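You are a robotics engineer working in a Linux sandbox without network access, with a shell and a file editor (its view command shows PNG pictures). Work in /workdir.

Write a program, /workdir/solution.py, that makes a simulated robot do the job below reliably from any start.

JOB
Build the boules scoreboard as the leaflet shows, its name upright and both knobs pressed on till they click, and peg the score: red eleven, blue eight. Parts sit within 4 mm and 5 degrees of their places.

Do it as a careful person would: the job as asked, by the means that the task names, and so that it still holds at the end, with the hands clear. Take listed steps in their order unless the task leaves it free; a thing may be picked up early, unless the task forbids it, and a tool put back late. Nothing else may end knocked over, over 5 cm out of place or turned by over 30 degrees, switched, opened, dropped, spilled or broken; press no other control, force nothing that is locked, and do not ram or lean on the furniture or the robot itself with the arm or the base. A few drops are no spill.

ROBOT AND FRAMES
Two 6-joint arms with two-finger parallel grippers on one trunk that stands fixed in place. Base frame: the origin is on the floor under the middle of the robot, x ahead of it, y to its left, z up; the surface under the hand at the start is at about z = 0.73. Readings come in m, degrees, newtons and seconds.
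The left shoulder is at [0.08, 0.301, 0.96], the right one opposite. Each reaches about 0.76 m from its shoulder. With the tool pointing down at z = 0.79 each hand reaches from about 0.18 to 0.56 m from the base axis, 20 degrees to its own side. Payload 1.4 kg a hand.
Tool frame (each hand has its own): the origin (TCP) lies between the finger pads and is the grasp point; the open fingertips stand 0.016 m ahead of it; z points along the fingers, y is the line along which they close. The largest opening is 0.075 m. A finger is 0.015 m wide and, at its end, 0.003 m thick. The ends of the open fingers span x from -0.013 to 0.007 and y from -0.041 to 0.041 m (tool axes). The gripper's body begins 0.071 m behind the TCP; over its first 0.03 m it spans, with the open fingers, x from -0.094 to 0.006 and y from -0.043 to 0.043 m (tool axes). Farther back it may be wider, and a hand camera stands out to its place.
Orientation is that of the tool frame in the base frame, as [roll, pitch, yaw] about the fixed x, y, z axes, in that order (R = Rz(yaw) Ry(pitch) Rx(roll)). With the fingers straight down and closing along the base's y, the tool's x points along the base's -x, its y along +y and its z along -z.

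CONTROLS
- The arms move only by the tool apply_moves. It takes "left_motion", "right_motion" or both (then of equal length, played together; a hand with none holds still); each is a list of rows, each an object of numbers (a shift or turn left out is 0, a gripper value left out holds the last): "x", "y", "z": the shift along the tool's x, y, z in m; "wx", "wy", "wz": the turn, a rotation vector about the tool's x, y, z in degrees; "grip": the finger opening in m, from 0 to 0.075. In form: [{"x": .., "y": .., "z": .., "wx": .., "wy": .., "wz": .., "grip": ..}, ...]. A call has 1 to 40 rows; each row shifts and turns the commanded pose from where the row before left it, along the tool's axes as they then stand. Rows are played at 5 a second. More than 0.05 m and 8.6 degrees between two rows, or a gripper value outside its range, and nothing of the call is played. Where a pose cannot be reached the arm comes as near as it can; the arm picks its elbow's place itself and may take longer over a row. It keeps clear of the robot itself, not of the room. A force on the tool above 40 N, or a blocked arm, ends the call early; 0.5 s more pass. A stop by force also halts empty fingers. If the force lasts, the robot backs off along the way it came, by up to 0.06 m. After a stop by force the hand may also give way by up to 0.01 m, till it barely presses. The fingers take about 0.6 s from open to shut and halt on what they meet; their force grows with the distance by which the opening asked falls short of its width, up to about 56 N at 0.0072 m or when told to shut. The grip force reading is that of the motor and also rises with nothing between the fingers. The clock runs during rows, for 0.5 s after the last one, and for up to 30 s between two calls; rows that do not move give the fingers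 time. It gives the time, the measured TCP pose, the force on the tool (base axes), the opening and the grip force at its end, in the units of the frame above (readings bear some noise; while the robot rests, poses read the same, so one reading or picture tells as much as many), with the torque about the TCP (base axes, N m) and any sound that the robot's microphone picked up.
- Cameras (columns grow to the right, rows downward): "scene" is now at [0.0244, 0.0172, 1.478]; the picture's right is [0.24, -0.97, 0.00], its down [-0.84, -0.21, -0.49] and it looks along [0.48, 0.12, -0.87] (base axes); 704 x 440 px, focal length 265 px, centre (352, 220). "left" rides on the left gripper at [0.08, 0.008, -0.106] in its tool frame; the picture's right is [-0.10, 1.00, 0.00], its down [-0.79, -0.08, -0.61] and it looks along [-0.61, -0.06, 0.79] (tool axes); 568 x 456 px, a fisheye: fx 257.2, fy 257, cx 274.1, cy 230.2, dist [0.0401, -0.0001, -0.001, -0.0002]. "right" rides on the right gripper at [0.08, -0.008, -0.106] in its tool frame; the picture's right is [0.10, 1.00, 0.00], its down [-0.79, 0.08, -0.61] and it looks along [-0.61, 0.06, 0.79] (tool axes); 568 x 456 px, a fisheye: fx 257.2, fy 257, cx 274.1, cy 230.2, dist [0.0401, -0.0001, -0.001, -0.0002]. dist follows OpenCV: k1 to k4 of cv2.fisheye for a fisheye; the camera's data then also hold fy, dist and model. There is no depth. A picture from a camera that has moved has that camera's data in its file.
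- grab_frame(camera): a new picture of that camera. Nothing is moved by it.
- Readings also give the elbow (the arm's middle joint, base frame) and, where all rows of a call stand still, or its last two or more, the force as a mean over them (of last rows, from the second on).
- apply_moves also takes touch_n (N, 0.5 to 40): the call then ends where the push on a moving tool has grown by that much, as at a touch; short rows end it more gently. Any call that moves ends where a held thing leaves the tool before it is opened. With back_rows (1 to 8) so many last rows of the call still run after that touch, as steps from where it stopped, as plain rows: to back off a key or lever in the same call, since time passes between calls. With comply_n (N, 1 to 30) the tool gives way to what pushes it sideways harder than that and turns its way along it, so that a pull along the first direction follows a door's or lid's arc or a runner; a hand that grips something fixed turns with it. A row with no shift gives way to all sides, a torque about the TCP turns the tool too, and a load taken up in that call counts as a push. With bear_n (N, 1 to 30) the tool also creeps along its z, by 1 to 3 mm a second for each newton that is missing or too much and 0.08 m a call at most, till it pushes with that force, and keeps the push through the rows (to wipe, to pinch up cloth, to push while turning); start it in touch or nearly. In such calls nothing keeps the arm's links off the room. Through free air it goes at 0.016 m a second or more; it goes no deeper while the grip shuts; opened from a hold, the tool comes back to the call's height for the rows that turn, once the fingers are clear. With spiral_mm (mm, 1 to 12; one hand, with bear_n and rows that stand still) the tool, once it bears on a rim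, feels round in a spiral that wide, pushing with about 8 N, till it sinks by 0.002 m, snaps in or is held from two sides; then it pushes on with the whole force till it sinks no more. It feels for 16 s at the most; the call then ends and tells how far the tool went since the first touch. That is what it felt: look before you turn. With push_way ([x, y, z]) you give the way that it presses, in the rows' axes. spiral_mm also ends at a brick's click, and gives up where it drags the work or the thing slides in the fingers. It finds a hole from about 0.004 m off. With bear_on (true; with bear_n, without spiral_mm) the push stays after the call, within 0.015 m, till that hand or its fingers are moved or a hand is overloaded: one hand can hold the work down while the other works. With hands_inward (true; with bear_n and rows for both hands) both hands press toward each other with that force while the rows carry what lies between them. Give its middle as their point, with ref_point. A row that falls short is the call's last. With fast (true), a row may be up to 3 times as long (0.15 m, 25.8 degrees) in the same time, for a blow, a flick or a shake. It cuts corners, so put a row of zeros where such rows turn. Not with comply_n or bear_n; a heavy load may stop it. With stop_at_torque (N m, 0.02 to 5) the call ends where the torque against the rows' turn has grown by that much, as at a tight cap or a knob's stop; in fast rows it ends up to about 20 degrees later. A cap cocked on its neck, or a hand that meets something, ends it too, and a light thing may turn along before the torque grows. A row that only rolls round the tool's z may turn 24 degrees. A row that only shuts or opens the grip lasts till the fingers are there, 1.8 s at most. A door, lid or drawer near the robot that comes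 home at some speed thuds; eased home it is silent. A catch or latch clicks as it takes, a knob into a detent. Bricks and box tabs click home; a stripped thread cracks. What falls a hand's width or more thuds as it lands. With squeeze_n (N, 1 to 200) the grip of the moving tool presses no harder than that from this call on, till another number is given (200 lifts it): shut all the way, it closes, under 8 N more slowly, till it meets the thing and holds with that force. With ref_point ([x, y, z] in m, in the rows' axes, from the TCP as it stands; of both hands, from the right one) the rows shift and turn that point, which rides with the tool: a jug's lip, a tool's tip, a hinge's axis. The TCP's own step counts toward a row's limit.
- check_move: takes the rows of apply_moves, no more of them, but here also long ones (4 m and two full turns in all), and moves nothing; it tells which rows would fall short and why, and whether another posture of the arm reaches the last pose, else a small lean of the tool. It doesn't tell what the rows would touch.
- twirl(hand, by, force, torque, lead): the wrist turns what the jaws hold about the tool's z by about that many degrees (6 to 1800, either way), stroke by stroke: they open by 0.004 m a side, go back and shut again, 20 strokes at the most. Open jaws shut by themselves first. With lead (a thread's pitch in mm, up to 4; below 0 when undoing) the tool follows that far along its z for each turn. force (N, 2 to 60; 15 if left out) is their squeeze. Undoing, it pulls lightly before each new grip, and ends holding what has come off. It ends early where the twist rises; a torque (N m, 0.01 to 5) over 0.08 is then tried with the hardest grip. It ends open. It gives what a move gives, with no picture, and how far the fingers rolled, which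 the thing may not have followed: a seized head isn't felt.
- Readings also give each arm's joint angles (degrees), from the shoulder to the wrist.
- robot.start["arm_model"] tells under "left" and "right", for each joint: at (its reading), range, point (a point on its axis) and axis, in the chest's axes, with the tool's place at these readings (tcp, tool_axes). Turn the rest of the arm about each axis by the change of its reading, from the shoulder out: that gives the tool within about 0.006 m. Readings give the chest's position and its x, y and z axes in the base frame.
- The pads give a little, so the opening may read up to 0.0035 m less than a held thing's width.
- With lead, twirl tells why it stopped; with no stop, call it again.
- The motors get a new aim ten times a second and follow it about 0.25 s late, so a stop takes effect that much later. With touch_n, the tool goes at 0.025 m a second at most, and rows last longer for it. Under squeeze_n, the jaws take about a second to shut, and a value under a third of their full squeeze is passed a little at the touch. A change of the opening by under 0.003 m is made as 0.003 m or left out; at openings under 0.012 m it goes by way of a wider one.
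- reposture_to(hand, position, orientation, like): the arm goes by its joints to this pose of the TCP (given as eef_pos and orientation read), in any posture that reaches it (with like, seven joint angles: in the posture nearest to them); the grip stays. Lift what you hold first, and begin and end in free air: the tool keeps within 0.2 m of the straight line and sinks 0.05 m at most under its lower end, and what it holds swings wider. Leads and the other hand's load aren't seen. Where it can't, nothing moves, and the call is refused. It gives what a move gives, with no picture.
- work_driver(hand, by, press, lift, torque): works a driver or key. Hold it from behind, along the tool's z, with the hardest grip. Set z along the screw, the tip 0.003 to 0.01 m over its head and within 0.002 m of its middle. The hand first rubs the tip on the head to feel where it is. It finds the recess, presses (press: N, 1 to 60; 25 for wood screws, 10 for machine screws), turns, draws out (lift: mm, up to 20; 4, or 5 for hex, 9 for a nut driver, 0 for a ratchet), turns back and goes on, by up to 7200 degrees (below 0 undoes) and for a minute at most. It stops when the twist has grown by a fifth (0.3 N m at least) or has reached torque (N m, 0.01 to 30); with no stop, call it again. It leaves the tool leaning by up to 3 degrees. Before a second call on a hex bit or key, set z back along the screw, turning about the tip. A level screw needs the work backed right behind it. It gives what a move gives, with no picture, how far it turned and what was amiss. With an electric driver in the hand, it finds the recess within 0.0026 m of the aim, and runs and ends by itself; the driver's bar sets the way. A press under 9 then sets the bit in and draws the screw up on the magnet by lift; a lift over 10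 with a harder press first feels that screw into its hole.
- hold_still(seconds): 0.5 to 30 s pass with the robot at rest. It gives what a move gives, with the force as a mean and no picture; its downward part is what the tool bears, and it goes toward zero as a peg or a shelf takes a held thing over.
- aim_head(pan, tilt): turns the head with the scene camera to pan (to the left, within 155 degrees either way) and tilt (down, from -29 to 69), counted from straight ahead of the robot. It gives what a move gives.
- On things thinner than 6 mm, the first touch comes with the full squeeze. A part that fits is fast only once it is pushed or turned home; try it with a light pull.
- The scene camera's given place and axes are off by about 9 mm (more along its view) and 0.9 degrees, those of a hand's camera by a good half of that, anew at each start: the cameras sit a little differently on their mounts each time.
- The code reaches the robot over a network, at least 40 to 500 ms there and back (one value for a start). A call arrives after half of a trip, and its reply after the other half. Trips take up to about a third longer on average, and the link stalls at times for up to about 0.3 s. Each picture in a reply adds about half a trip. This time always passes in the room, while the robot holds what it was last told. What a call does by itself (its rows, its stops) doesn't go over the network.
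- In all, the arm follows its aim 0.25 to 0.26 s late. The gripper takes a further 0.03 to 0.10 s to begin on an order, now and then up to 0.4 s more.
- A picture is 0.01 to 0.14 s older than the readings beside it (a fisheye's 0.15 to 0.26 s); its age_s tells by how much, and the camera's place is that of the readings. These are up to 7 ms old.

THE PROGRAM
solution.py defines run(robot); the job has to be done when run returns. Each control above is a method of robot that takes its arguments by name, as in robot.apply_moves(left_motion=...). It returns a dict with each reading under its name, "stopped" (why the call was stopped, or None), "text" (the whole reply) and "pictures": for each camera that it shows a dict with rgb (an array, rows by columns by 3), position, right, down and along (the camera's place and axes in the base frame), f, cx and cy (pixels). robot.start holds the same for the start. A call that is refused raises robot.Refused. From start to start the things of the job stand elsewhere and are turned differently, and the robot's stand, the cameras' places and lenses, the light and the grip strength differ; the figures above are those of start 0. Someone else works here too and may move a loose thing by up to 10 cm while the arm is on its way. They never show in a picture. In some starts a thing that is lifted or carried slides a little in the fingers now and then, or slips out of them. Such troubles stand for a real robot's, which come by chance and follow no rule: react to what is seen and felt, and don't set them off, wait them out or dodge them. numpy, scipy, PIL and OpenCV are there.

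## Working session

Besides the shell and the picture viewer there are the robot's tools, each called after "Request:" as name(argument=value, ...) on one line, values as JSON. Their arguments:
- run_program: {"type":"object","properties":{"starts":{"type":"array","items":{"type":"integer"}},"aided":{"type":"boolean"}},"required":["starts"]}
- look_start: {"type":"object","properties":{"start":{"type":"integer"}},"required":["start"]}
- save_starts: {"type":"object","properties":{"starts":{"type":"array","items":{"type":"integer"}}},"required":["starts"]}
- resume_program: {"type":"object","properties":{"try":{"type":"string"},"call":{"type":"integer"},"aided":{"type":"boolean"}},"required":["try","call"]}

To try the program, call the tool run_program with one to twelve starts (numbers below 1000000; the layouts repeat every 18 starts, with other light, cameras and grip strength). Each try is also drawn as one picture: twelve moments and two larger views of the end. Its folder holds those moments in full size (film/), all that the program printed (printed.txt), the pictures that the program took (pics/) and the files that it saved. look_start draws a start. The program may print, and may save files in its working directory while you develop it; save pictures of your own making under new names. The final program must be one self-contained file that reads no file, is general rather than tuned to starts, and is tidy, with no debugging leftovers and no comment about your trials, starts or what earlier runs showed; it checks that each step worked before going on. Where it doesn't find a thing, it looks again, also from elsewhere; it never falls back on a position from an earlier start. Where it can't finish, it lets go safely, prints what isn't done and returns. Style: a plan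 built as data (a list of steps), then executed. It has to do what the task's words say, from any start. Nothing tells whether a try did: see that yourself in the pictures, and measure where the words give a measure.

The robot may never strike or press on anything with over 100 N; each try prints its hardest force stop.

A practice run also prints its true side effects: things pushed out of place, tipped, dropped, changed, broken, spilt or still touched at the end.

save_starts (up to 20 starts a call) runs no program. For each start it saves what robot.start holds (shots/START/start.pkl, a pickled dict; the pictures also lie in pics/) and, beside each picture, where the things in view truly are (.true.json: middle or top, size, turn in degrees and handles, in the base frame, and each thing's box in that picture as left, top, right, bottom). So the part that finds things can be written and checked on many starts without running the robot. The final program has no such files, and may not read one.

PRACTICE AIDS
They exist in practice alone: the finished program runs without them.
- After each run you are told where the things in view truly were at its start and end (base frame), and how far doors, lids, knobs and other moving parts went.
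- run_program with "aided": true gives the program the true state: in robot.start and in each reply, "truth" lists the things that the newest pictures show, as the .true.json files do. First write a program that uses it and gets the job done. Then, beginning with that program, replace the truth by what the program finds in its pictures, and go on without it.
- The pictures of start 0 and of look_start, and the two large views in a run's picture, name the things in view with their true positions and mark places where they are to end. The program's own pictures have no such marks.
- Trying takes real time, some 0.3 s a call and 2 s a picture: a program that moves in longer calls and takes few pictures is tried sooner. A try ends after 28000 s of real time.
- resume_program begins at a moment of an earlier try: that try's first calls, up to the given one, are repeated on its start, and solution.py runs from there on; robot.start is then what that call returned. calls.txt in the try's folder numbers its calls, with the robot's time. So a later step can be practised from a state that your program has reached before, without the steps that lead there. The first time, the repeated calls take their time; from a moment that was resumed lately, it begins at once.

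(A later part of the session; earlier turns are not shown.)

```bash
            self.doubted.add(body)
            holder = self.things["holder"]
            gone = body.parent is holder and sum(map(self.world.merit, self.world.family(holder))) < 0
            self.lose(holder if gone else body, tumbled=False)
            raise Trouble("the " + body.name + " isn't where it was")

    def look_at_load(self, arm, *cameras, moved=True):
        """New pictures of a held part, which may have slid in the fingers if it has been moved."""
        self.check_load(arm)
        if moved:
            arm.load.loosen(in_pads(inv(arm.load.rel), 1.5, 1.5))
        self.look(*cameras, target=self.things["foot"])
        self.check_load(arm)

    def check_load(self, arm):
        body = arm.load
        if arm.gap < min(grip.width for grip in body.kind.grips) / 3:
            arm.load, arm.burden = None, 0.0
            self.world.lay(body, body.pose, LOOSE)
            self.lose(body)
            raise Trouble("the " + body.name + " slipped out")

    def release(self, arm):
        """Opens the fingers and draws them back."""
        body, arm.load = arm.load, None
        self.fingers(arm, arm.gap + 2 * body.kind.spare)
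        self.glide(arm, arm.tool.pose @ shift(z=-STANDOFF))

    def put(self, arm, pose):
        """Lays the held thing down on the table in a pose."""
        body = arm.load
        self.park(self.other(arm))
        self.travel(arm, arm.angles(shift(z=LIFT) @ pose @ arm.hold))
        self.look_at_load(arm, arm.hand)
        self.settle(arm, shift(z=0.018) @ pose @ arm.hold, 0.003, Z)
        self.approach(arm, shift(z=-0.001) @ pose @ arm.hold, 0.0025)
        self.relax(arm)
        body.tumbled &= bool(body.failures)
        self.world.lay(body, at_rest(body, body.pose), LAID)
        self.release(arm)
        self.look(arm.hand, target=body)

    def set_down(self, arm):
        """Leaves a held part in its seat if it is part way in, the slate in its holder, and others on any free spot."""
        body = arm.load
        if engaged(self.things, body):
            return self.leave(Fitting(self.things, arm, None, 0.0))
        spots = self.table.spots(body) or [Stop(body.kind, self.things["holder"].pose @ move(np.array(IN_HOLDER["slate"]) * MM))]
        leg = Transfer(self.world.arms, body, [thing for thing in self.world.known() if thing.name != "holder" or spots[1:]]).anywhere(spots)
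        self.put(arm, leg.stop.poses[leg.choice])

    # ------------------------------------------------------------ putting together

    def insert(self, fitting):
        across, clicks = fitting.arm.camera.pose[:3, 3], self.world.clicks
        for _ in range(4):
            if not engaged(self.things, fitting.body):
                across = self.line_up(fitting, across)
            if self.enter(fitting) or not self.withdraw(fitting):
                break
        else:
            fitting.body.tumbled = True
            raise Trouble("the " + fitting.body.name + " won't go in")
        try:
            if fitting.seat.clicks and fitting.out < 0.004:
                self.press(fitting)
        finally:
            if self.world.clicks > clicks and fitting.seat.clicks:
                self.placed.add(fitting.body.name)
            self.leave(fitting)
        if not self.verify(fitting.body):
            raise Trouble("the " + fitting.body.name + " isn't home")

    def line_up(self, fitting, across):
        """Holds a part just before its seat, watched by the other hand across a line of sight; where that one looked from."""
        arm, seat, watcher, home = fitting.arm, fitting.seat, self.other(fitting.arm), fitting.home
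        if apart(arm.tool.pose, fitting.aim(seat.depth + 0.01))[0] > 0.02:
            self.park(watcher)
            self.travel(arm, arm.angles(fitting.aim(seat.depth + 0.02)))
            across = arm.camera.pose[:3, 3]
        swept = [(shape, move(fitting.way * deeper) @ T) for shape, T in arm.solids() for deeper in (0.02, fitting.out)]
        self.observe(watcher, apply(home, np.array(seat.tips)) - seat.depth * fitting.way, across, swept)
        for first, above, tolerance in ((True, 0.01, 0.003), (False, 0.007, 0.0013)):
            self.look_at_load(arm, *HANDS, moved=first)
            if apart(home, fitting.home)[0] > 0.02:
                raise Trouble("the board has moved")
            self.settle(arm, fitting.aim(seat.depth + above), tolerance, fitting.way, fitting.tip)
        self.glide(arm, fitting.aim(seat.depth - 0.002), 0.05)
        return watcher.camera.pose[:3, 3]

    def enter(self, fitting):
        """Feels a part into its seat; whether it went all the way."""
        arm, seat, stalls, stirs, least = fitting.arm, fitting.seat, 0, 0, fitting.out
        while stalls < 4 and stirs < 15:
            out = fitting.out
            inside = seat.depth - out
            if out < fitting.short + (0.003 if stalls > 1 or fitting.short else 0.002 if stalls else 0.0015):
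                if not fitting.short and not seat.clicks:
                    self.stir(arm, fitting.aim(out), fitting.tip, fitting.way, 1.7 * seat.touch, 0.0005, seat.sway)
                return True
            if inside > 0.003 and not stalls:
                self.glide(arm, fitting.aim(max(out - min(2 * inside, 0.02), fitting.short - 0.003)), 0.1)
            else:
                radius, stirs = 0.001 if inside > 0.003 else 0.002 + 0.001 * stalls, stirs + 1
                self.stir(arm, fitting.aim(out), fitting.tip, fitting.way, seat.touch * (1 + stalls / 2), radius, seat.sway)
            stalls, least = 0 if fitting.out < least - 0.001 else stalls + 1, min(least, fitting.out)
            if stirs % 4 == 3:
                self.look_at_load(arm, *HANDS)
                stirs, least = stirs + 1, fitting.out
        return False

    def withdraw(self, fitting):
        """Works a part back out of its seat; whether it came free."""
        arm, seat, stalls = fitting.arm, fitting.seat, 0
        while stalls < 4 and fitting.out < seat.depth + 0.005:
            out = fitting.out
            self.glide(arm, fitting.aim(out + 0.012), 0.1)
            if fitting.out < out + 0.004:
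                self.stir(arm, fitting.aim(fitting.out), fitting.tip, fitting.way, -seat.touch, 0.001, seat.sway)
            stalls += fitting.out < out + 0.004
        return stalls < 4

    def press(self, fitting):
        """Presses ever harder till it clicks."""
        arm, q, clicks = fitting.arm, fitting.arm.angles(fitting.aim(0.0)), self.world.clicks
        rest = arm.orders([q], rubs=False)[0]
        for force in np.arange(6, min(arm.strength(q) + 3, 36), 2.5):
            if self.world.clicks == clicks:
                self.play(arm, np.linspace(arm.order, rest + arm.strain(q, force * fitting.way, fitting.tip), 4)[1:])

    def leave(self, fitting):
        """Lets go of a part in its seat."""
        body, base = fitting.body, self.things[fitting.seat.bases[0]]
        if not fitting.short:
            self.relax(fitting.arm, 0.5 * fitting.seat.touch * fitting.way)
        out = fitting.out if fitting.out > fitting.short + 0.004 else 0.0
        depth = 0.4 if body.name in self.placed else 3.0
        body.settle(base, inv(base.pose) @ move(-out * fitting.way) @ fitting.home, spread((0.5, 0.5, depth), 0.8))
        self.release(fitting.arm)

    def verify(self, body):
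        """Looks whether a part is home, from other sides if need be; a knob is home once it has clicked."""
        base, seen = self.things[SEATS[body.name].bases[0]], 0
        for arm in (None, *self.world.arms):
            if arm:
                self.observe(arm, np.array([body.centre]), self.other(arm).camera.pose[:3, 3])
            views = self.look(*HANDS)
            if SEATS[body.name].clicks:
                return body.name in self.placed
            if self.world.merit(body) > 0 or self.spot_seated(body, views):
                seen += 1
                if misfit(self.things, body)[0] < 0.0025:
                    body.settle(base, inv(base.pose) @ seat_pose(self.things, body.name), spread(0.4, 0.6))
                    self.placed.add(body.name)
                    return True
        self.placed.discard(body.name)
        if not seen:
            self.lose(body)
        return False

    # ------------------------------------------------------------ whole steps

    def next_leg(self, body, aside):
        """The goal of a part's way and its next leg; a part that is only put aside goes where it will be handy."""
        name, site = body.name, self.table.site
        goal = seat_stop(name, site @ SEATS[name].pose if aside or name == "foot" else seat_pose(self.things, name))
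        if body.parent is None:
            self.world.lay(body, at_rest(body, body.pose), LAID)
        transfer = Transfer(self.world.arms, body, self.world.known())
        if not aside:
            return goal, transfer.plan(goal, lambda: [] if body.seated or engaged(self.things, body) else self.table.spots(body))
        goal.things = self.table.standing(name, site)
        try:
            return goal, transfer.plan(goal, lambda: self.table.spots(body), direct=False)
        except NoGrip:
            return goal, transfer.anywhere(self.table.spots(body))

    def bring(self, name, aside=False):
        """Takes a part to its place, or only out of the way."""
        body, self.inspected = self.things[name], False
        for arm in self.world.arms:
            if arm.load not in (None, body):
                self.set_down(arm)
        if body.seated and not body.failures and self.verify(body):
            return
        for _ in range(10):
            if not body.known:
                raise Trouble("lost the " + name)
            goal, leg = self.next_leg(body, aside)
            try:
                if leg.arm.load is not body:
                    self.take(body, leg)
                elif leg.stop is goal and name != "foot":
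                    return self.insert(Fitting(self.things, leg.arm, goal.twins[leg.choice], goal.slides[leg.choice]))
                else:
                    self.put(leg.arm, leg.stop.poses[leg.choice])
                    if aside or leg.stop is goal:
                        return
            except Trouble:
                body.failures.append((leg.arm, leg.grip.pose))
                raise
        raise Trouble("too many regrasps")

    def place(self, name):
        """Brings a part to its place; where no grip does, the things that lie nearest to it are moved."""
        try:
            self.bring(name)
        except NoGrip:
            body = self.things[name]
            for arm in self.world.arms:
                if arm.load:
                    self.set_down(arm)
            near = [other for other in self.table.loose() if other is not body and self.world.crowded(body, body.pose, 0.05, [other])]
            if near:
                self.bring(near[self.random.integers(len(near))].name, aside=True)
            raise

    def clear_site(self):
        for body in self.random.permutation(self.obstacles()):
            self.bring(body.name, aside=True)

    def inspect(self):
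        """Looks at the whole board from its front."""
        points = apply(self.things["foot"].pose, [(-0.08, -0.03, 0.02), (0.08, 0.0, 0.2)])
        for arm in self.world.arms:
            self.park(arm)
        for arm in self.world.arms:
            self.observe(arm, points, apply(self.things["foot"].pose, X))
        self.look(*HANDS, "scene")
        unseen = [self.things[name] for name in SEATS if name != "foot" and self.world.merit(self.things[name]) <= 0]
        self.inspected = all([self.verify(body) for body in unseen])

    def stand_down(self):
        """Lets go of whatever is held, and draws the hands back."""
        for arm, _ in itertools.product(self.world.arms, range(3)):
            try:
                if arm.load:
                    self.check_load(arm)
                    self.set_down(arm)
                self.park(arm)
            except Trouble as trouble:
                print("while letting go:", trouble)
EOF
cat > src/i_plan.py <<'EOF'


# ---------------------------------------------------------------- the plan

@dataclass(eq=False)
class Step:
    words: str
    action: object           # what the job does,
    check: object            # and how it tells that this is done
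    arguments: tuple = ()


def placing(words, name):
    return Step(words, Job.place, Job.is_placed, (name,))


PLAN = [
    Step("look over the table", Job.survey, Job.has_site),
    Step("know where all parts are", Job.find, Job.knows_all),
    Step("make room for the board", Job.clear_site, Job.has_room),
    placing("lay the foot ready", "foot"),
    placing("stand the red post on the left", "red post"),
    placing("stand the blue post on the right", "blue post"),
    placing("slide the slate between the posts", "slate"),
    placing("put the name bar on, upright", "name bar"),
    placing("press the left knob on till it clicks", "first knob"),
    placing("press the right knob on till it clicks", "second knob"),
    placing("stand the chalk in its hole", "chalk"),
    placing("lay the jack on its ring", "jack"),
    placing(f"peg red {SCORE['red']}", "first peg"),
    placing(f"peg blue {SCORE['blue']}", "second peg"),
    Step("look the board over", Job.inspect, Job.is_inspected),
]
TRIES = 8


def execute(job, plan):
    """Does the first step that isn't done, again and again; the steps that are left when one has had all its tries."""
    tries = Counter()
    while True:
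        step = next((step for step in plan if not step.check(job, *step.arguments)), None)
        if step is None or tries[step] == TRIES:
            return plan[plan.index(step):] if step else []
        tries[step] += 1
        try:
            for arm in job.world.arms:
                if arm.load:
                    job.look_at_load(arm, arm.hand)
            step.action(job, *step.arguments)
        except Trouble as trouble:
            print(f"{step.words}: {trouble}")


def run(robot):
    job = Job(World(robot))
    try:
        left = execute(job, PLAN)
    finally:
        job.stand_down()
    left = [step.words for step in left if not (job.has_site() and step.check(job, *step.arguments))]
    print("Not done: " + "; ".join(left) if left else "The board is built and the score is pegged.")
EOF
python - <<'EOF'
def sub(f,a,b,n=1):
    s=open(f).read(); assert s.count(a)>=1,(f,a); assert n==0 or s.count(a)==n,(f,a,s.count(a)); open(f,'w').write(s.replace(a,b))
f='/workdir/src/f_paths.py'
sub(f,'''looking across the line of sight from another place."""''','''looking across the line of sight from another place; whether it could."""''')
sub(f,'''        scores = [scores[k] * (0.1 + np.mean(~self.world.hides(eyes[k], probes, [self.other(arm).load]))) for k in best]
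        for k in best[np.argsort(scores)[::-1][:3]]:
            try:
                return self.travel(arm, q[k])
            except NoWay:
                continue
''','''        scores = [scores[k] * (0.1 + np.mean(~self.world.hides(eyes[k], probes, [self.other(arm).load, thing]))) for k in best]
        for k in best[np.argsort(scores)[::-1][:3]]:
            try:
                self.travel(arm, q[k])
                return True
            except NoWay:
                continue
        return False
''')
sub(f,"def observe(self, arm, points, across, avoid=()):","def observe(self, arm, points, across, avoid=(), thing=None):")
sub('/workdir/src/h_job.py',"self.other(arm).camera.pose[:3, 3])\n            views","self.other(arm).camera.pose[:3, 3], thing=body)\n            views")
f='/workdir/dev/trace.py'
sub(f,"def after_settle(job, r, n, arm, pose, tolerance, point=(0, 0, 0)):","def after_settle(job, r, n, arm, pose, tolerance, way, point=(0, 0, 0)):")
sub(f,"def after_relax(job, r, n, arm):","def after_relax(job, r, n, arm, force=None):")
sub(f,"def after_look(job, views, n, *cams):","def after_look(job, views, n, *cams, target=None):")
sub(f,"""        *[off_seat(job, a.load) for a in w.arms if a.load])""","""        *[off_seat(job, b) for b in w.known() if (b.parent and not isinstance(b.parent, Body)) or (b.seated and b.name not in job.placed)])""")
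sub(f,"def look2(job, *cams):","def look2(job, *cams, **k):")
sub(f,"return look(job, *cams)","return look(job, *cams, **k)")
sub(f,"site=job.table and job.table.site))","site=job.table and job.table.site, placed=set(job.placed), tumbled=[b.name for b in job.things.values() if b.tumbled]))")
sub(f,"'clear_site', 'recover', 'withdraw', 'press', 'brace', 'verify')","'clear_site', 'find', 'withdraw', 'press', 'set_down', 'verify', 'inspect', 'lose', 'stand_down', 'place')")
sub(f,"    traced(World, 'search', after_search)\n","    traced(World, 'search', after_search); traced(World, 'spot', lambda w, r, n, body, *a: say('spot', body.name, r))\n    for s in PLAN: s.action = getattr(Job, s.action.__name__)\n")
sub(f,"def run(robot):\n    global LOG","real_run = run\ndef run(robot):\n    global LOG")
sub(f,"    if isinstance(a, (str,","    if isinstance(a, Fitting): return '%s short %.0f strength %.0f' % (a.body.name, a.short * 1e3, a.arm.strength(a.arm.angles(a.aim(0.0))))\n    if isinstance(a, (str,")
open('/workdir/dev/x1.py','w').write('\ndef experiment(robot):\n    real_run(robot)\n')
f='/workdir/dev/w.py'
sub(f,"job=Job(Replay(st,C));","job=Job(World(Replay(st,C)));")
sub(f,"    if S['site'] is not None: job.table","    job.placed=set(S.get('placed',()))\n    for nm in S.get('tumbled',()): w.things[nm].tumbled=True\n    if S['site'] is not None: job.table")
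f='/workdir/dev/fake.py'
s=open(f).read()
a=s.index("    job=Job.__new__"); b=s.index("    for a in w.arms: a.read(r.reply())")
s=s[:a]+"    job=Job(w); job.log=[]\n"+s[b:]
s=s.replace("def look(*c): r.t+=1; job.looks+=len(c); return []","def look(*c,**k):\n        r.t+=1; job.looks+=len(c)\n        for b in w.known(): b.fits=[Fit(0,0,0,1,100,0)]\n        return []")
s=s.replace("job.press=lambda f:None","job.press=lambda f:(setattr(w,'clicks',w.clicks+1),job.log.append('%.0fN'%f.arm.strength(f.arm.q)))")
s=s.replace("Arm.STIFFNESS=np.full(6,1e4)","Arm.strain=lambda *a:np.zeros(6)")
s=s.replace("""        job.clear_site()
        for n in SEATS: job.bring(n)
""","""        if os.environ.get('JOG'):
            n=np.random.default_rng(int(os.environ['JOG'])+i).normal(size=3); job.table.site=S@shift(*n[:2]*0.005)@turn(Z,n[2]*2)
        left=execute(job,PLAN); job.stand_down()
        if left: out+=' FAIL '+left[0].words
""")
open(f,'w').write(s)
EOF
dev/build.sh x1; cd dev; SITE=1 timeout 570 python fake.py 1 3 5 4 8 13 11 14 2>&1 | cut -c1-260
```

```text
1: (0.49 0.20) 176 40s  FAIL stand the red post on the left n=1 fkn:l | robot 72s pics 5 cpu 45s
3: (0.52 0.12) -60 33s  FAIL lay the jack on its ring n=93 nba:l ffo:l rpo:l bpo:l bpo:l ssl:l nba:l fkn:r fkn:l 31N skn:l 26N cch:r jja:r jja:r jja:r jja:r jja:r jja:r jja:r jja:r jja:r jja:r jja:r jja:r jja:r jja:r jja:r jja:r jja:r jja:r jja:r jja:r jja:r j
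5: (0.34 0.37) -10 30s  FAIL put the name bar on, upright n=5 nba:l ffo:l rpo:l bpo:l ssl:l | robot 297s pics 39 cpu 44s
4: (0.38 0.15) -30 48s  n=19 ffo:l bpo:l bpo:l rpo:l rpo:l rpo:l bpo:l ssl:l nba:l fkn:l 32N skn:l 26N cch:r jja:r fpe:r fpe:r spe:l spe:r | robot 972s pics 128 cpu 97s
8: (0.44 0.20) -90 45s  n=15 ffo:l rpo:l bpo:l ssl:r nba:l fkn:l 22N skn:l 34N cch:l jja:l fpe:l fpe:l spe:l spe:r | robot 917s pics 108 cpu 104s
13: (0.48 0.12) -60 43s  n=15 nba:l ffo:l rpo:l bpo:l bpo:l ssl:l nba:l fkn:l 32N skn:l 27N cch:r jja:r fpe:l spe:r | robot 794s pics 108 cpu 73s
11: (0.52 0.17) -140 40s  FAIL make room for the board n=0  | robot 21s pics 0 cpu 43s
lay the jack on its ring: too many regrasps
lay the jack on its ring: too many regrasps
lay the jack on its ring: too many regrasps
lay the jack on its ring: too many regrasps
lay the jack on its ring: too many regrasps
lay the jack on its ring: too many regrasps
lay the jack on its ring: too many regrasps
lay the jack on its ring: too many regrasps
stand the red post on the left: no grip takes the red post to its place
stand the red post on the left: no grip takes the red post to its place
stand the red post on the left: no grip takes the red post to its place
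stand the red post on the left: no grip takes the red post to its place
stand the red post on the left: no grip takes the red post to its place
stand the red post on the left: no grip takes the red post to its place
stand the red post on the left: no grip takes the red post to its place
stand the red post on the left: no grip takes the red post to its place
stand the red post on the left: no grip takes the red post to its place
stand the red post on the left: no grip takes the red post to its place
make room for the board: no grip moves the name bar
make room for the board: no grip moves the name bar
make room for the board: no grip moves the name bar
make room for the board: no grip moves the name bar
lay the foot ready: no grip moves the name bar
put the name bar on, upright: no grip takes the name bar to its place
put the name bar on, upright: no grip takes the name bar to its place
put the name bar on, upright: no grip takes the name bar to its place
put the name bar on, upright: no grip takes the name bar to its place
put the name bar on, upright: no grip takes the name bar to its place
put the name bar on, upright: no grip takes the name bar to its place
put the name bar on, upright: no grip takes the name bar to its place
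put the name bar on, upright: no grip takes the name bar to its place
make room for the board: no grip moves the name bar
make room for the board: no grip moves the name bar
make room for the board: no grip moves the name bar
make room for the board: no grip moves the name bar
make room for the board: no grip moves the name bar
make room for the board: no grip moves the name bar
make room for the board: no grip moves the name bar
make room for the board: no grip moves the name bar
make room for the board: no grip moves the blue post
lay the jack on its ring: too many regrasps
lay the jack on its ring: too many regrasps
lay the jack on its ring: too many regrasps
lay the jack on its ring: too many regrasps
lay the jack on its ring: too many regrasps
lay the jack on its ring: too many regrasps
lay the jack on its ring: too many regrasps
lay the jack on its ring: too many regrasps
14: (0.48 0.42) 0 44s  FAIL lay the jack on its ring n=95 bpo:l ffo:l rpo:l rpo:l rpo:l bpo:l bpo:l bpo:l ssl:l nba:l fkn:l 35N skn:l 31N cch:l jja:l jja:l jja:l jja:l jja:l jja:l jja:l jja:l jja:l jja:l jja:l jja:l jja:l jja:l jja:l jja:l jja:l jja:l jja:l jj
```

```bash
cd /workdir && wc -l src/*.py dev/*.py && cat src/h_job.py src/i_plan.py
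```

```text
   216 src/a_geometry.py
   290 src/b_shapes.py
   100 src/c_picture.py
   254 src/d_world.py
   349 src/e_arms.py
   216 src/f_paths.py
   270 src/g_grips.py
   450 src/h_job.py
    61 src/i_plan.py
    21 dev/an2.py
    60 dev/ba.py
    36 dev/cam.py
    11 dev/dv.py
    28 dev/dv2.py
    52 dev/ex1.py
    35 dev/ex2.py
    45 dev/exlib.py
    64 dev/fake.py
    75 dev/fing.py
    27 dev/fr.py
    19 dev/k.py
    99 dev/kin.py
    29 dev/lib.py
    25 dev/logwrap.py
    20 dev/mont.py
    93 dev/off.py
    18 dev/q.py
    16 dev/s.py
    22 dev/selfmap.py
   128 dev/shape.py
    12 dev/site_t.py
    24 dev/sm.py
    19 dev/sm2.py
    17 dev/src_t.py
    68 dev/survey.py
     4 dev/t.py
    16 dev/t1.py
    17 dev/t10.py
    16 dev/t11.py
    26 dev/t12.py
    10 dev/t13.py
     9 dev/t2.py
    15 dev/t3.py
    14 dev/t4.py
    12 dev/t5.py
    17 dev/t6.py
    13 dev/t7.py
    30 dev/t8.py
    23 dev/t9.py
   149 dev/trace.py
    12 dev/v.py
   140 dev/w.py
    60 dev/w0.py
     3 dev/x1.py
    21 dev/x2.py
    18 dev/x3.py
  3894 total


# ---------------------------------------------------------------- the job

def seat_pose(things, name):
    """Where a part belongs, going by the parts that it goes into."""
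    seat = SEATS[name]
    poses = [things[base].pose @ inv(SEATS[base].pose) @ seat.pose for base in seat.bases]
    if len(poses) == 1:
        return poses[0]
    left, right = (apply(pose, tip + seat.depth * Z) for pose, tip in zip(poses, seat.tips))
    x, z = unit(right - left), unit(sum(poses)[:3, 2])
    return frame([x, np.cross(z, x), z], (left + right) / 2 - seat.depth * z)


def nearest_twin(body, pose):
    """The turn that takes a pose nearest to a part's own."""
    return body.kind.twins[np.argmin(apart(pose @ body.kind.twins, body.pose)[1])]


def misfit(things, body):
    """How far a part is out of its seat, and how far off its line."""
    seat, home = SEATS[body.name], seat_pose(things, body.name)
    tip, way = np.mean(seat.tips, 0), np.array(seat.way)
    offset = apply(inv(home) @ body.pose @ inv(nearest_twin(body, home)), tip) - tip
    return -offset @ way, norm(np.cross(offset, way))


def engaged(things, body):
    """Whether a part is at least a little way into its seat."""
    if body.name == "foot":
        return False
    out, aside = misfit(things, body)
    return -0.02 < out < SEATS[body.name].depth - 0.001 and aside < 0.008


class Fitting:
    """A held part on the way into its seat, where it is to be let go so far short."""

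    def __init__(self, things, arm, twin, short):
        self.things, self.arm, self.twin, self.short = things, arm, twin, short
        self.body, self.seat = arm.load, SEATS[arm.load.name]
        if engaged(things, self.body):
            self.twin = nearest_twin(self.body, self.home)

    @property
    def home(self):
        return seat_pose(self.things, self.body.name)

    @property
    def way(self):
        return self.home[:3, :3] @ self.seat.way

    @property
    def tip(self):
        """In the tool's frame."""
        return apply(self.body.rel @ inv(self.twin), np.mean(self.seat.tips, 0))

    @property
    def out(self):
        """How far the part has still to go."""
        return (apply(self.aim(0.0), self.tip) - apply(self.arm.tool.pose, self.tip)) @ self.way

    def aim(self, out):
        """The tool's pose with the part in line with its seat and so far out of it."""
        return move(-out * self.way) @ self.home @ self.twin @ inv(self.body.rel)


class Job(Mover):
    """What the plan's steps do, and how they are checked."""

    def __init__(self, world):
        super().__init__(world)
        self.things, self.table = world.things, None
        self.placed, self.doubted, self.inspected = set(), set(), False

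    # ------------------------------------------------------------ checks

    def has_site(self):
        return self.table is not None

    def knows_all(self):
        return all(body.known for body in self.things.values())

    def has_room(self):
        return any(arm.load for arm in self.world.arms) or not self.obstacles()

    def is_placed(self, name):
        if name != "foot":
            return name in self.placed
        distance, degrees = apart(self.things[name].pose, self.table.site)
        return self.things[name].parent is None and distance < 0.02 and degrees < 8

    def is_inspected(self):
        return self.inspected

    def obstacles(self):
        """Loose parts on the board's site, but for the one whose turn it is."""
        turns = [name for name in SEATS if not self.is_placed(name)]
        return [body for body in self.table.loose() if [body.name] != turns[:1] and self.table.in_the_way(body, self.table.site)]

    # ------------------------------------------------------------ finding things

    def look(self, *cameras, target=None):
        """New pictures; loose things that aren't where they were are sought in them, the target most readily."""
        world, views = self.world, self.world.look(*cameras)
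        for body in world.known():
            if body.parent is None and sum(map(world.merit, world.family(body))) < (0 if target and target.rides_on(body) else -1.2):
                world.search(body, views, (*body.centre[:2], 0.16))
        if any(body.seated for body in world.known()):
            self.table.site = self.things["foot"].pose
        return views

    def survey(self):
        """Looks over the table with the arms out of the way, then from the hands till all things are found."""
        world = self.world
        for arm in world.arms:
            self.travel(arm, arm.polar(-arm.chain.side * heading(arm.tool.pose[:3, 3] - arm.chain.base), 0.2, 0.99, 10))
            self.park(arm)
        for k, outwards in enumerate([(), (35, 5), (-5, -30), (70, 35), (-35, 5), (15, -15)]):
            for arm, outward in zip(world.arms, outwards):
                self.travel(arm, arm.polar(outward, 0.28, 1.02, self.random.uniform(25, 31), 20 * (-1) ** k))
            views = self.look(*HANDS) if outwards else self.look("scene")
            for name, body in self.things.items():
                if not body.known and name not in IN_HOLDER:
                    world.search(body, views)
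            if k >= 2 and self.knows_all():
                self.table = Table(world, self.random)
                return self.table.choose_site()
        raise Trouble("can't find: " + ", ".join(name for name, body in self.things.items() if not body.known))

    def lose(self, body, tumbled=True):
        body.tumbled |= tumbled
        for member in self.world.family(body):
            member.known = False
            self.placed.discard(member.name)

    def find(self):
        """Looks for a lost thing where it was last, and then farther and farther from there."""
        body = next(body for body in self.things.values() if not body.known)
        last = np.r_[body.centre[:2], TABLE]
        x, y = grid((0.3, 0.52), np.arange(-0.4, 0.7, 0.2))
        places = [body.centre, last] + sorted(np.c_[x, y, np.full(len(x), TABLE)], key=lambda place: norm(place - last))
        for k, place in enumerate(places):
            across, wide = place + self.random.normal(size=3), np.outer((-1, 1), (0.04 if k == 0 else 0.12) * Y)
            for arm in self.world.arms:
                if not arm.load and not self.observe(arm, place + wide, across):
                    self.park(arm)
                across = arm.camera.pose[:3, 3]
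            if self.recognise(body, self.look(*HANDS, "scene")):
                return
        raise Trouble("can't find the " + body.name)

    def recognise(self, body, views):
        """Whether the pictures show a lost thing in the holder, in its seat or lying loose."""
        world, holder = self.world, self.things["holder"]
        if body.name in IN_HOLDER:
            pose = holder.pose @ move(np.array(IN_HOLDER[body.name]) * MM)
            if apart(pose, body.pose)[0] < 0.25 and world.spot(body, views, holder, [pose], spread(1.5, 2)):
                return True
        bases = SEATS[body.name].bases if body.name in SEATS else ()
        if bases and all(map(self.is_placed, bases)) and misfit(self.things, body)[1] < 0.04 and self.spot_seated(body, views):
            return True
        return world.search(body, views)

    def spot_seated(self, body, views):
        """Whether the pictures show a part in its seat, however deep."""
        seat, home = SEATS[body.name], seat_pose(self.things, body.name)
        poses = [home @ move(-out * np.array(seat.way)) for out in np.arange(0, min(seat.depth, 0.06), 0.006)]
        return self.world.spot(body, views, self.things[seat.bases[0]], poses, spread((0.6, 0.6, 3), 1))

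    # ------------------------------------------------------------ taking and leaving

    def take(self, body, leg):
        """Takes a part up, or only grips it if it is in its seat; where it has been moved, nothing is taken."""
        arm, planned, lifts = leg.arm, body.pose @ leg.twin, not body.seated
        opening = leg.grip.width + 2 * body.kind.spare
        self.park(self.other(arm))
        self.fingers(arm, opening)
        self.travel(arm, arm.angles(planned @ leg.grip.pose @ shift(z=-STANDOFF)))
        for back, tolerance in ((0.028, 0.004), (0.018, 0.0015)):
            self.look(arm.hand, target=body)
            self.check_place(body)
            pose = body.pose @ inv(nearest_twin(body, planned))
            distance, degrees = apart(pose, planned)
            if distance > 0.02 or degrees > 12:
                return
            tool = pose @ leg.grip.pose
            self.settle(arm, tool @ shift(z=-back), tolerance, tool[:3, 2])
        self.doubted.discard(body)
        self.approach(arm, tool, 0.0013)
        self.fingers(arm, 0.0, squeeze_n=body.kind.squeeze)
        if not -0.005 < arm.gap - leg.grip.width < 0.003:
            self.fingers(arm, max(opening, arm.gap + 0.008))
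            self.lose(body)
            self.glide(arm, arm.tool.pose @ shift(z=-STANDOFF))
            raise Trouble("missed the " + body.name)
        # The pads centre the thing and square it up.
        held = leg.grip.pose @ twist(untwist(inv(tool) @ arm.tool.pose) * (1, 0, 1, 0, 1, 0))
        body.settle(arm.tool, inv(held), in_pads(held, 1.5, 2) + spread(0.3, 0.8))
        arm.load, arm.burden, arm.grip = body, body.kind.weight, held
        if lifts:
            self.approach(arm, shift(z=LIFT) @ arm.tool.pose, 0.007)
        self.look_at_load(arm, arm.hand)

    def check_place(self, body):
        """A part that doesn't show where it is thought to be is sought from elsewhere before the fingers go there."""
        if self.world.merit(body) < 0 and body not in self.doubted:
            self.doubted.add(body)
            holder = self.things["holder"]
            gone = body.parent is holder and sum(map(self.world.merit, self.world.family(holder))) < 0
            self.lose(holder if gone else body, tumbled=False)
            raise Trouble("the " + body.name + " isn't where it was")

    def look_at_load(self, arm, *cameras, moved=True):
        """New pictures of a held part, which may have slid in the fingers if it has been moved."""
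        self.check_load(arm)
        if moved:
            arm.load.loosen(in_pads(inv(arm.load.rel), 1.5, 1.5))
        self.look(*cameras, target=self.things["foot"])
        self.check_load(arm)

    def check_load(self, arm):
        body = arm.load
        if arm.gap < min(grip.width for grip in body.kind.grips) / 3:
            arm.load, arm.burden = None, 0.0
            self.world.lay(body, body.pose, LOOSE)
            self.lose(body)
            raise Trouble("the " + body.name + " slipped out")

    def release(self, arm):
        """Opens the fingers and draws them back."""
        body, arm.load = arm.load, None
        self.fingers(arm, arm.gap + 2 * body.kind.spare)
        self.glide(arm, arm.tool.pose @ shift(z=-STANDOFF))

    def put(self, arm, pose):
        """Lays the held thing down on the table in a pose."""
        body = arm.load
        self.park(self.other(arm))
        self.travel(arm, arm.angles(shift(z=LIFT) @ pose @ arm.hold))
        self.look_at_load(arm, arm.hand)
        self.settle(arm, shift(z=0.018) @ pose @ arm.hold, 0.003, Z)
        self.approach(arm, shift(z=-0.001) @ pose @ arm.hold, 0.0025)
        self.relax(arm)
        body.tumbled &= bool(body.failures)
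        self.world.lay(body, at_rest(body, body.pose), LAID)
        self.release(arm)
        self.look(arm.hand, target=body)

    def set_down(self, arm):
        """Leaves a held part in its seat if it is part way in, the slate in its holder, and others on any free spot."""
        body = arm.load
        if engaged(self.things, body):
            return self.leave(Fitting(self.things, arm, None, 0.0))
        spots = self.table.spots(body) or [Stop(body.kind, self.things["holder"].pose @ move(np.array(IN_HOLDER["slate"]) * MM))]
        leg = Transfer(self.world.arms, body, [thing for thing in self.world.known() if thing.name != "holder" or spots[1:]]).anywhere(spots)
        self.put(arm, leg.stop.poses[leg.choice])

    # ------------------------------------------------------------ putting together

    def insert(self, fitting):
        across, clicks = fitting.arm.camera.pose[:3, 3], self.world.clicks
        for _ in range(4):
            if not engaged(self.things, fitting.body):
                across = self.line_up(fitting, across)
            if self.enter(fitting) or not self.withdraw(fitting):
                break
        else:
            fitting.body.tumbled = True
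            raise Trouble("the " + fitting.body.name + " won't go in")
        try:
            if fitting.seat.clicks and fitting.out < 0.004:
                self.press(fitting)
        finally:
            if self.world.clicks > clicks and fitting.seat.clicks:
                self.placed.add(fitting.body.name)
            self.leave(fitting)
        if not self.verify(fitting.body):
            raise Trouble("the " + fitting.body.name + " isn't home")

    def line_up(self, fitting, across):
        """Holds a part just before its seat, watched by the other hand across a line of sight; where that one looked from."""
        arm, seat, watcher, home = fitting.arm, fitting.seat, self.other(fitting.arm), fitting.home
        if apart(arm.tool.pose, fitting.aim(seat.depth + 0.01))[0] > 0.02:
            self.park(watcher)
            self.travel(arm, arm.angles(fitting.aim(seat.depth + 0.02)))
            across = arm.camera.pose[:3, 3]
        swept = [(shape, move(fitting.way * deeper) @ T) for shape, T in arm.solids() for deeper in (0.02, fitting.out)]
        self.observe(watcher, apply(home, np.array(seat.tips)) - seat.depth * fitting.way, across, swept)
        for first, above, tolerance in ((True, 0.01, 0.003), (False, 0.007, 0.0013)):
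            self.look_at_load(arm, *HANDS, moved=first)
            if apart(home, fitting.home)[0] > 0.02:
                raise Trouble("the board has moved")
            self.settle(arm, fitting.aim(seat.depth + above), tolerance, fitting.way, fitting.tip)
        self.glide(arm, fitting.aim(seat.depth - 0.002), 0.05)
        return watcher.camera.pose[:3, 3]

    def enter(self, fitting):
        """Feels a part into its seat; whether it went all the way."""
        arm, seat, stalls, stirs, least = fitting.arm, fitting.seat, 0, 0, fitting.out
        while stalls < 4 and stirs < 15:
            out = fitting.out
            inside = seat.depth - out
            if out < fitting.short + (0.003 if stalls > 1 or fitting.short else 0.002 if stalls else 0.0015):
                if not fitting.short and not seat.clicks:
                    self.stir(arm, fitting.aim(out), fitting.tip, fitting.way, 1.7 * seat.touch, 0.0005, seat.sway)
                return True
            if inside > 0.003 and not stalls:
                self.glide(arm, fitting.aim(max(out - min(2 * inside, 0.02), fitting.short - 0.003)), 0.1)
            else:
                radius, stirs = 0.001 if inside > 0.003 else 0.002 + 0.001 * stalls, stirs + 1
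                self.stir(arm, fitting.aim(out), fitting.tip, fitting.way, seat.touch * (1 + stalls / 2), radius, seat.sway)
            stalls, least = 0 if fitting.out < least - 0.001 else stalls + 1, min(least, fitting.out)
            if stirs % 4 == 3:
                self.look_at_load(arm, *HANDS)
                stirs, least = stirs + 1, fitting.out
        return False

    def withdraw(self, fitting):
        """Works a part back out of its seat; whether it came free."""
        arm, seat, stalls = fitting.arm, fitting.seat, 0
        while stalls < 4 and fitting.out < seat.depth + 0.005:
            out = fitting.out
            self.glide(arm, fitting.aim(out + 0.012), 0.1)
            if fitting.out < out + 0.004:
                self.stir(arm, fitting.aim(fitting.out), fitting.tip, fitting.way, -seat.touch, 0.001, seat.sway)
            stalls += fitting.out < out + 0.004
        return stalls < 4

    def press(self, fitting):
        """Presses ever harder till it clicks."""
        arm, q, clicks = fitting.arm, fitting.arm.angles(fitting.aim(0.0)), self.world.clicks
        rest = arm.orders([q], rubs=False)[0]
        for force in np.arange(6, min(arm.strength(q) + 3, 36), 2.5):
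            if self.world.clicks == clicks:
                self.play(arm, np.linspace(arm.order, rest + arm.strain(q, force * fitting.way, fitting.tip), 4)[1:])

    def leave(self, fitting):
        """Lets go of a part in its seat."""
        body, base = fitting.body, self.things[fitting.seat.bases[0]]
        if not fitting.short:
            self.relax(fitting.arm, 0.5 * fitting.seat.touch * fitting.way)
        out = fitting.out if fitting.out > fitting.short + 0.004 else 0.0
        depth = 0.4 if body.name in self.placed else 3.0
        body.settle(base, inv(base.pose) @ move(-out * fitting.way) @ fitting.home, spread((0.5, 0.5, depth), 0.8))
        self.release(fitting.arm)

    def verify(self, body):
        """Looks whether a part is home, from other sides if need be; a knob is home once it has clicked."""
        base, seen = self.things[SEATS[body.name].bases[0]], 0
        for arm in (None, *self.world.arms):
            if arm:
                self.observe(arm, np.array([body.centre]), self.other(arm).camera.pose[:3, 3], thing=body)
            views = self.look(*HANDS)
            if SEATS[body.name].clicks:
                return body.name in self.placed
            if self.world.merit(body) > 0 or self.spot_seated(body, views):
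                seen += 1
                if misfit(self.things, body)[0] < 0.0025:
                    body.settle(base, inv(base.pose) @ seat_pose(self.things, body.name), spread(0.4, 0.6))
                    self.placed.add(body.name)
                    return True
        self.placed.discard(body.name)
        if not seen:
            self.lose(body)
        return False

    # ------------------------------------------------------------ whole steps

    def next_leg(self, body, aside):
        """The goal of a part's way and its next leg; a part that is only put aside goes where it will be handy."""
        name, site = body.name, self.table.site
        goal = seat_stop(name, site @ SEATS[name].pose if aside or name == "foot" else seat_pose(self.things, name))
        if body.parent is None:
            self.world.lay(body, at_rest(body, body.pose), LAID)
        transfer = Transfer(self.world.arms, body, self.world.known())
        if not aside:
            return goal, transfer.plan(goal, lambda: [] if body.seated or engaged(self.things, body) else self.table.spots(body))
        goal.things = self.table.standing(name, site)
        try:
            return goal, transfer.plan(goal, lambda: self.table.spots(body), direct=False)
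        except NoGrip:
            return goal, transfer.anywhere(self.table.spots(body))

    def bring(self, name, aside=False):
        """Takes a part to its place, or only out of the way."""
        body, self.inspected = self.things[name], False
        for arm in self.world.arms:
            if arm.load not in (None, body):
                self.set_down(arm)
        if body.seated and not body.failures and self.verify(body):
            return
        for _ in range(10):
            if not body.known:
                raise Trouble("lost the " + name)
            goal, leg = self.next_leg(body, aside)
            try:
                if leg.arm.load is not body:
                    self.take(body, leg)
                elif leg.stop is goal and name != "foot":
                    return self.insert(Fitting(self.things, leg.arm, goal.twins[leg.choice], goal.slides[leg.choice]))
                else:
                    self.put(leg.arm, leg.stop.poses[leg.choice])
                    if aside or leg.stop is goal:
                        return
            except Trouble:
                body.failures.append((leg.arm, leg.grip.pose))
                raise
        raise Trouble("too many regrasps")

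    def place(self, name):
        """Brings a part to its place; where no grip does, the things that lie nearest to it are moved."""
        try:
            self.bring(name)
        except NoGrip:
            body = self.things[name]
            for arm in self.world.arms:
                if arm.load:
                    self.set_down(arm)
            near = [other for other in self.table.loose() if other is not body and self.world.crowded(body, body.pose, 0.05, [other])]
            if near:
                self.bring(near[self.random.integers(len(near))].name, aside=True)
            raise

    def clear_site(self):
        for body in self.random.permutation(self.obstacles()):
            self.bring(body.name, aside=True)

    def inspect(self):
        """Looks at the whole board from its front."""
        points = apply(self.things["foot"].pose, [(-0.08, -0.03, 0.02), (0.08, 0.0, 0.2)])
        for arm in self.world.arms:
            self.park(arm)
        for arm in self.world.arms:
            self.observe(arm, points, apply(self.things["foot"].pose, X))
        self.look(*HANDS, "scene")
        unseen = [self.things[name] for name in SEATS if name != "foot" and self.world.merit(self.things[name]) <= 0]
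        self.inspected = all([self.verify(body) for body in unseen])

    def stand_down(self):
        """Lets go of whatever is held, and draws the hands back."""
        for arm, _ in itertools.product(self.world.arms, range(3)):
            try:
                if arm.load:
                    self.check_load(arm)
                    self.set_down(arm)
                self.park(arm)
            except Trouble as trouble:
                print("while letting go:", trouble)


# ---------------------------------------------------------------- the plan

@dataclass(eq=False)
class Step:
    words: str
    action: object           # what the job does,
    check: object            # and how it tells that this is done
    arguments: tuple = ()


def placing(words, name):
    return Step(words, Job.place, Job.is_placed, (name,))


PLAN = [
    Step("look over the table", Job.survey, Job.has_site),
    Step("know where all parts are", Job.find, Job.knows_all),
    Step("make room for the board", Job.clear_site, Job.has_room),
    placing("lay the foot ready", "foot"),
    placing("stand the red post on the left", "red post"),
    placing("stand the blue post on the right", "blue post"),
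    placing("slide the slate between the posts", "slate"),
    placing("put the name bar on, upright", "name bar"),
    placing("press the left knob on till it clicks", "first knob"),
    placing("press the right knob on till it clicks", "second knob"),
    placing("stand the chalk in its hole", "chalk"),
    placing("lay the jack on its ring", "jack"),
    placing(f"peg red {SCORE['red']}", "first peg"),
    placing(f"peg blue {SCORE['blue']}", "second peg"),
    Step("look the board over", Job.inspect, Job.is_inspected),
]
TRIES = 8


def execute(job, plan):
    """Does the first step that isn't done, again and again; the steps that are left when one has had all its tries."""
    tries = Counter()
    while True:
        step = next((step for step in plan if not step.check(job, *step.arguments)), None)
        if step is None or tries[step] == TRIES:
            return plan[plan.index(step):] if step else []
        tries[step] += 1
        try:
            for arm in job.world.arms:
                if arm.load:
                    job.look_at_load(arm, arm.hand)
            step.action(job, *step.arguments)
        except Trouble as trouble:
            print(f"{step.words}: {trouble}")


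def run(robot):
    job = Job(World(robot))
    try:
        left = execute(job, PLAN)
    finally:
        job.stand_down()
    left = [step.words for step in left if not (job.has_site() and step.check(job, *step.arguments))]
    print("Not done: " + "; ".join(left) if left else "The board is built and the score is pegged.")
```

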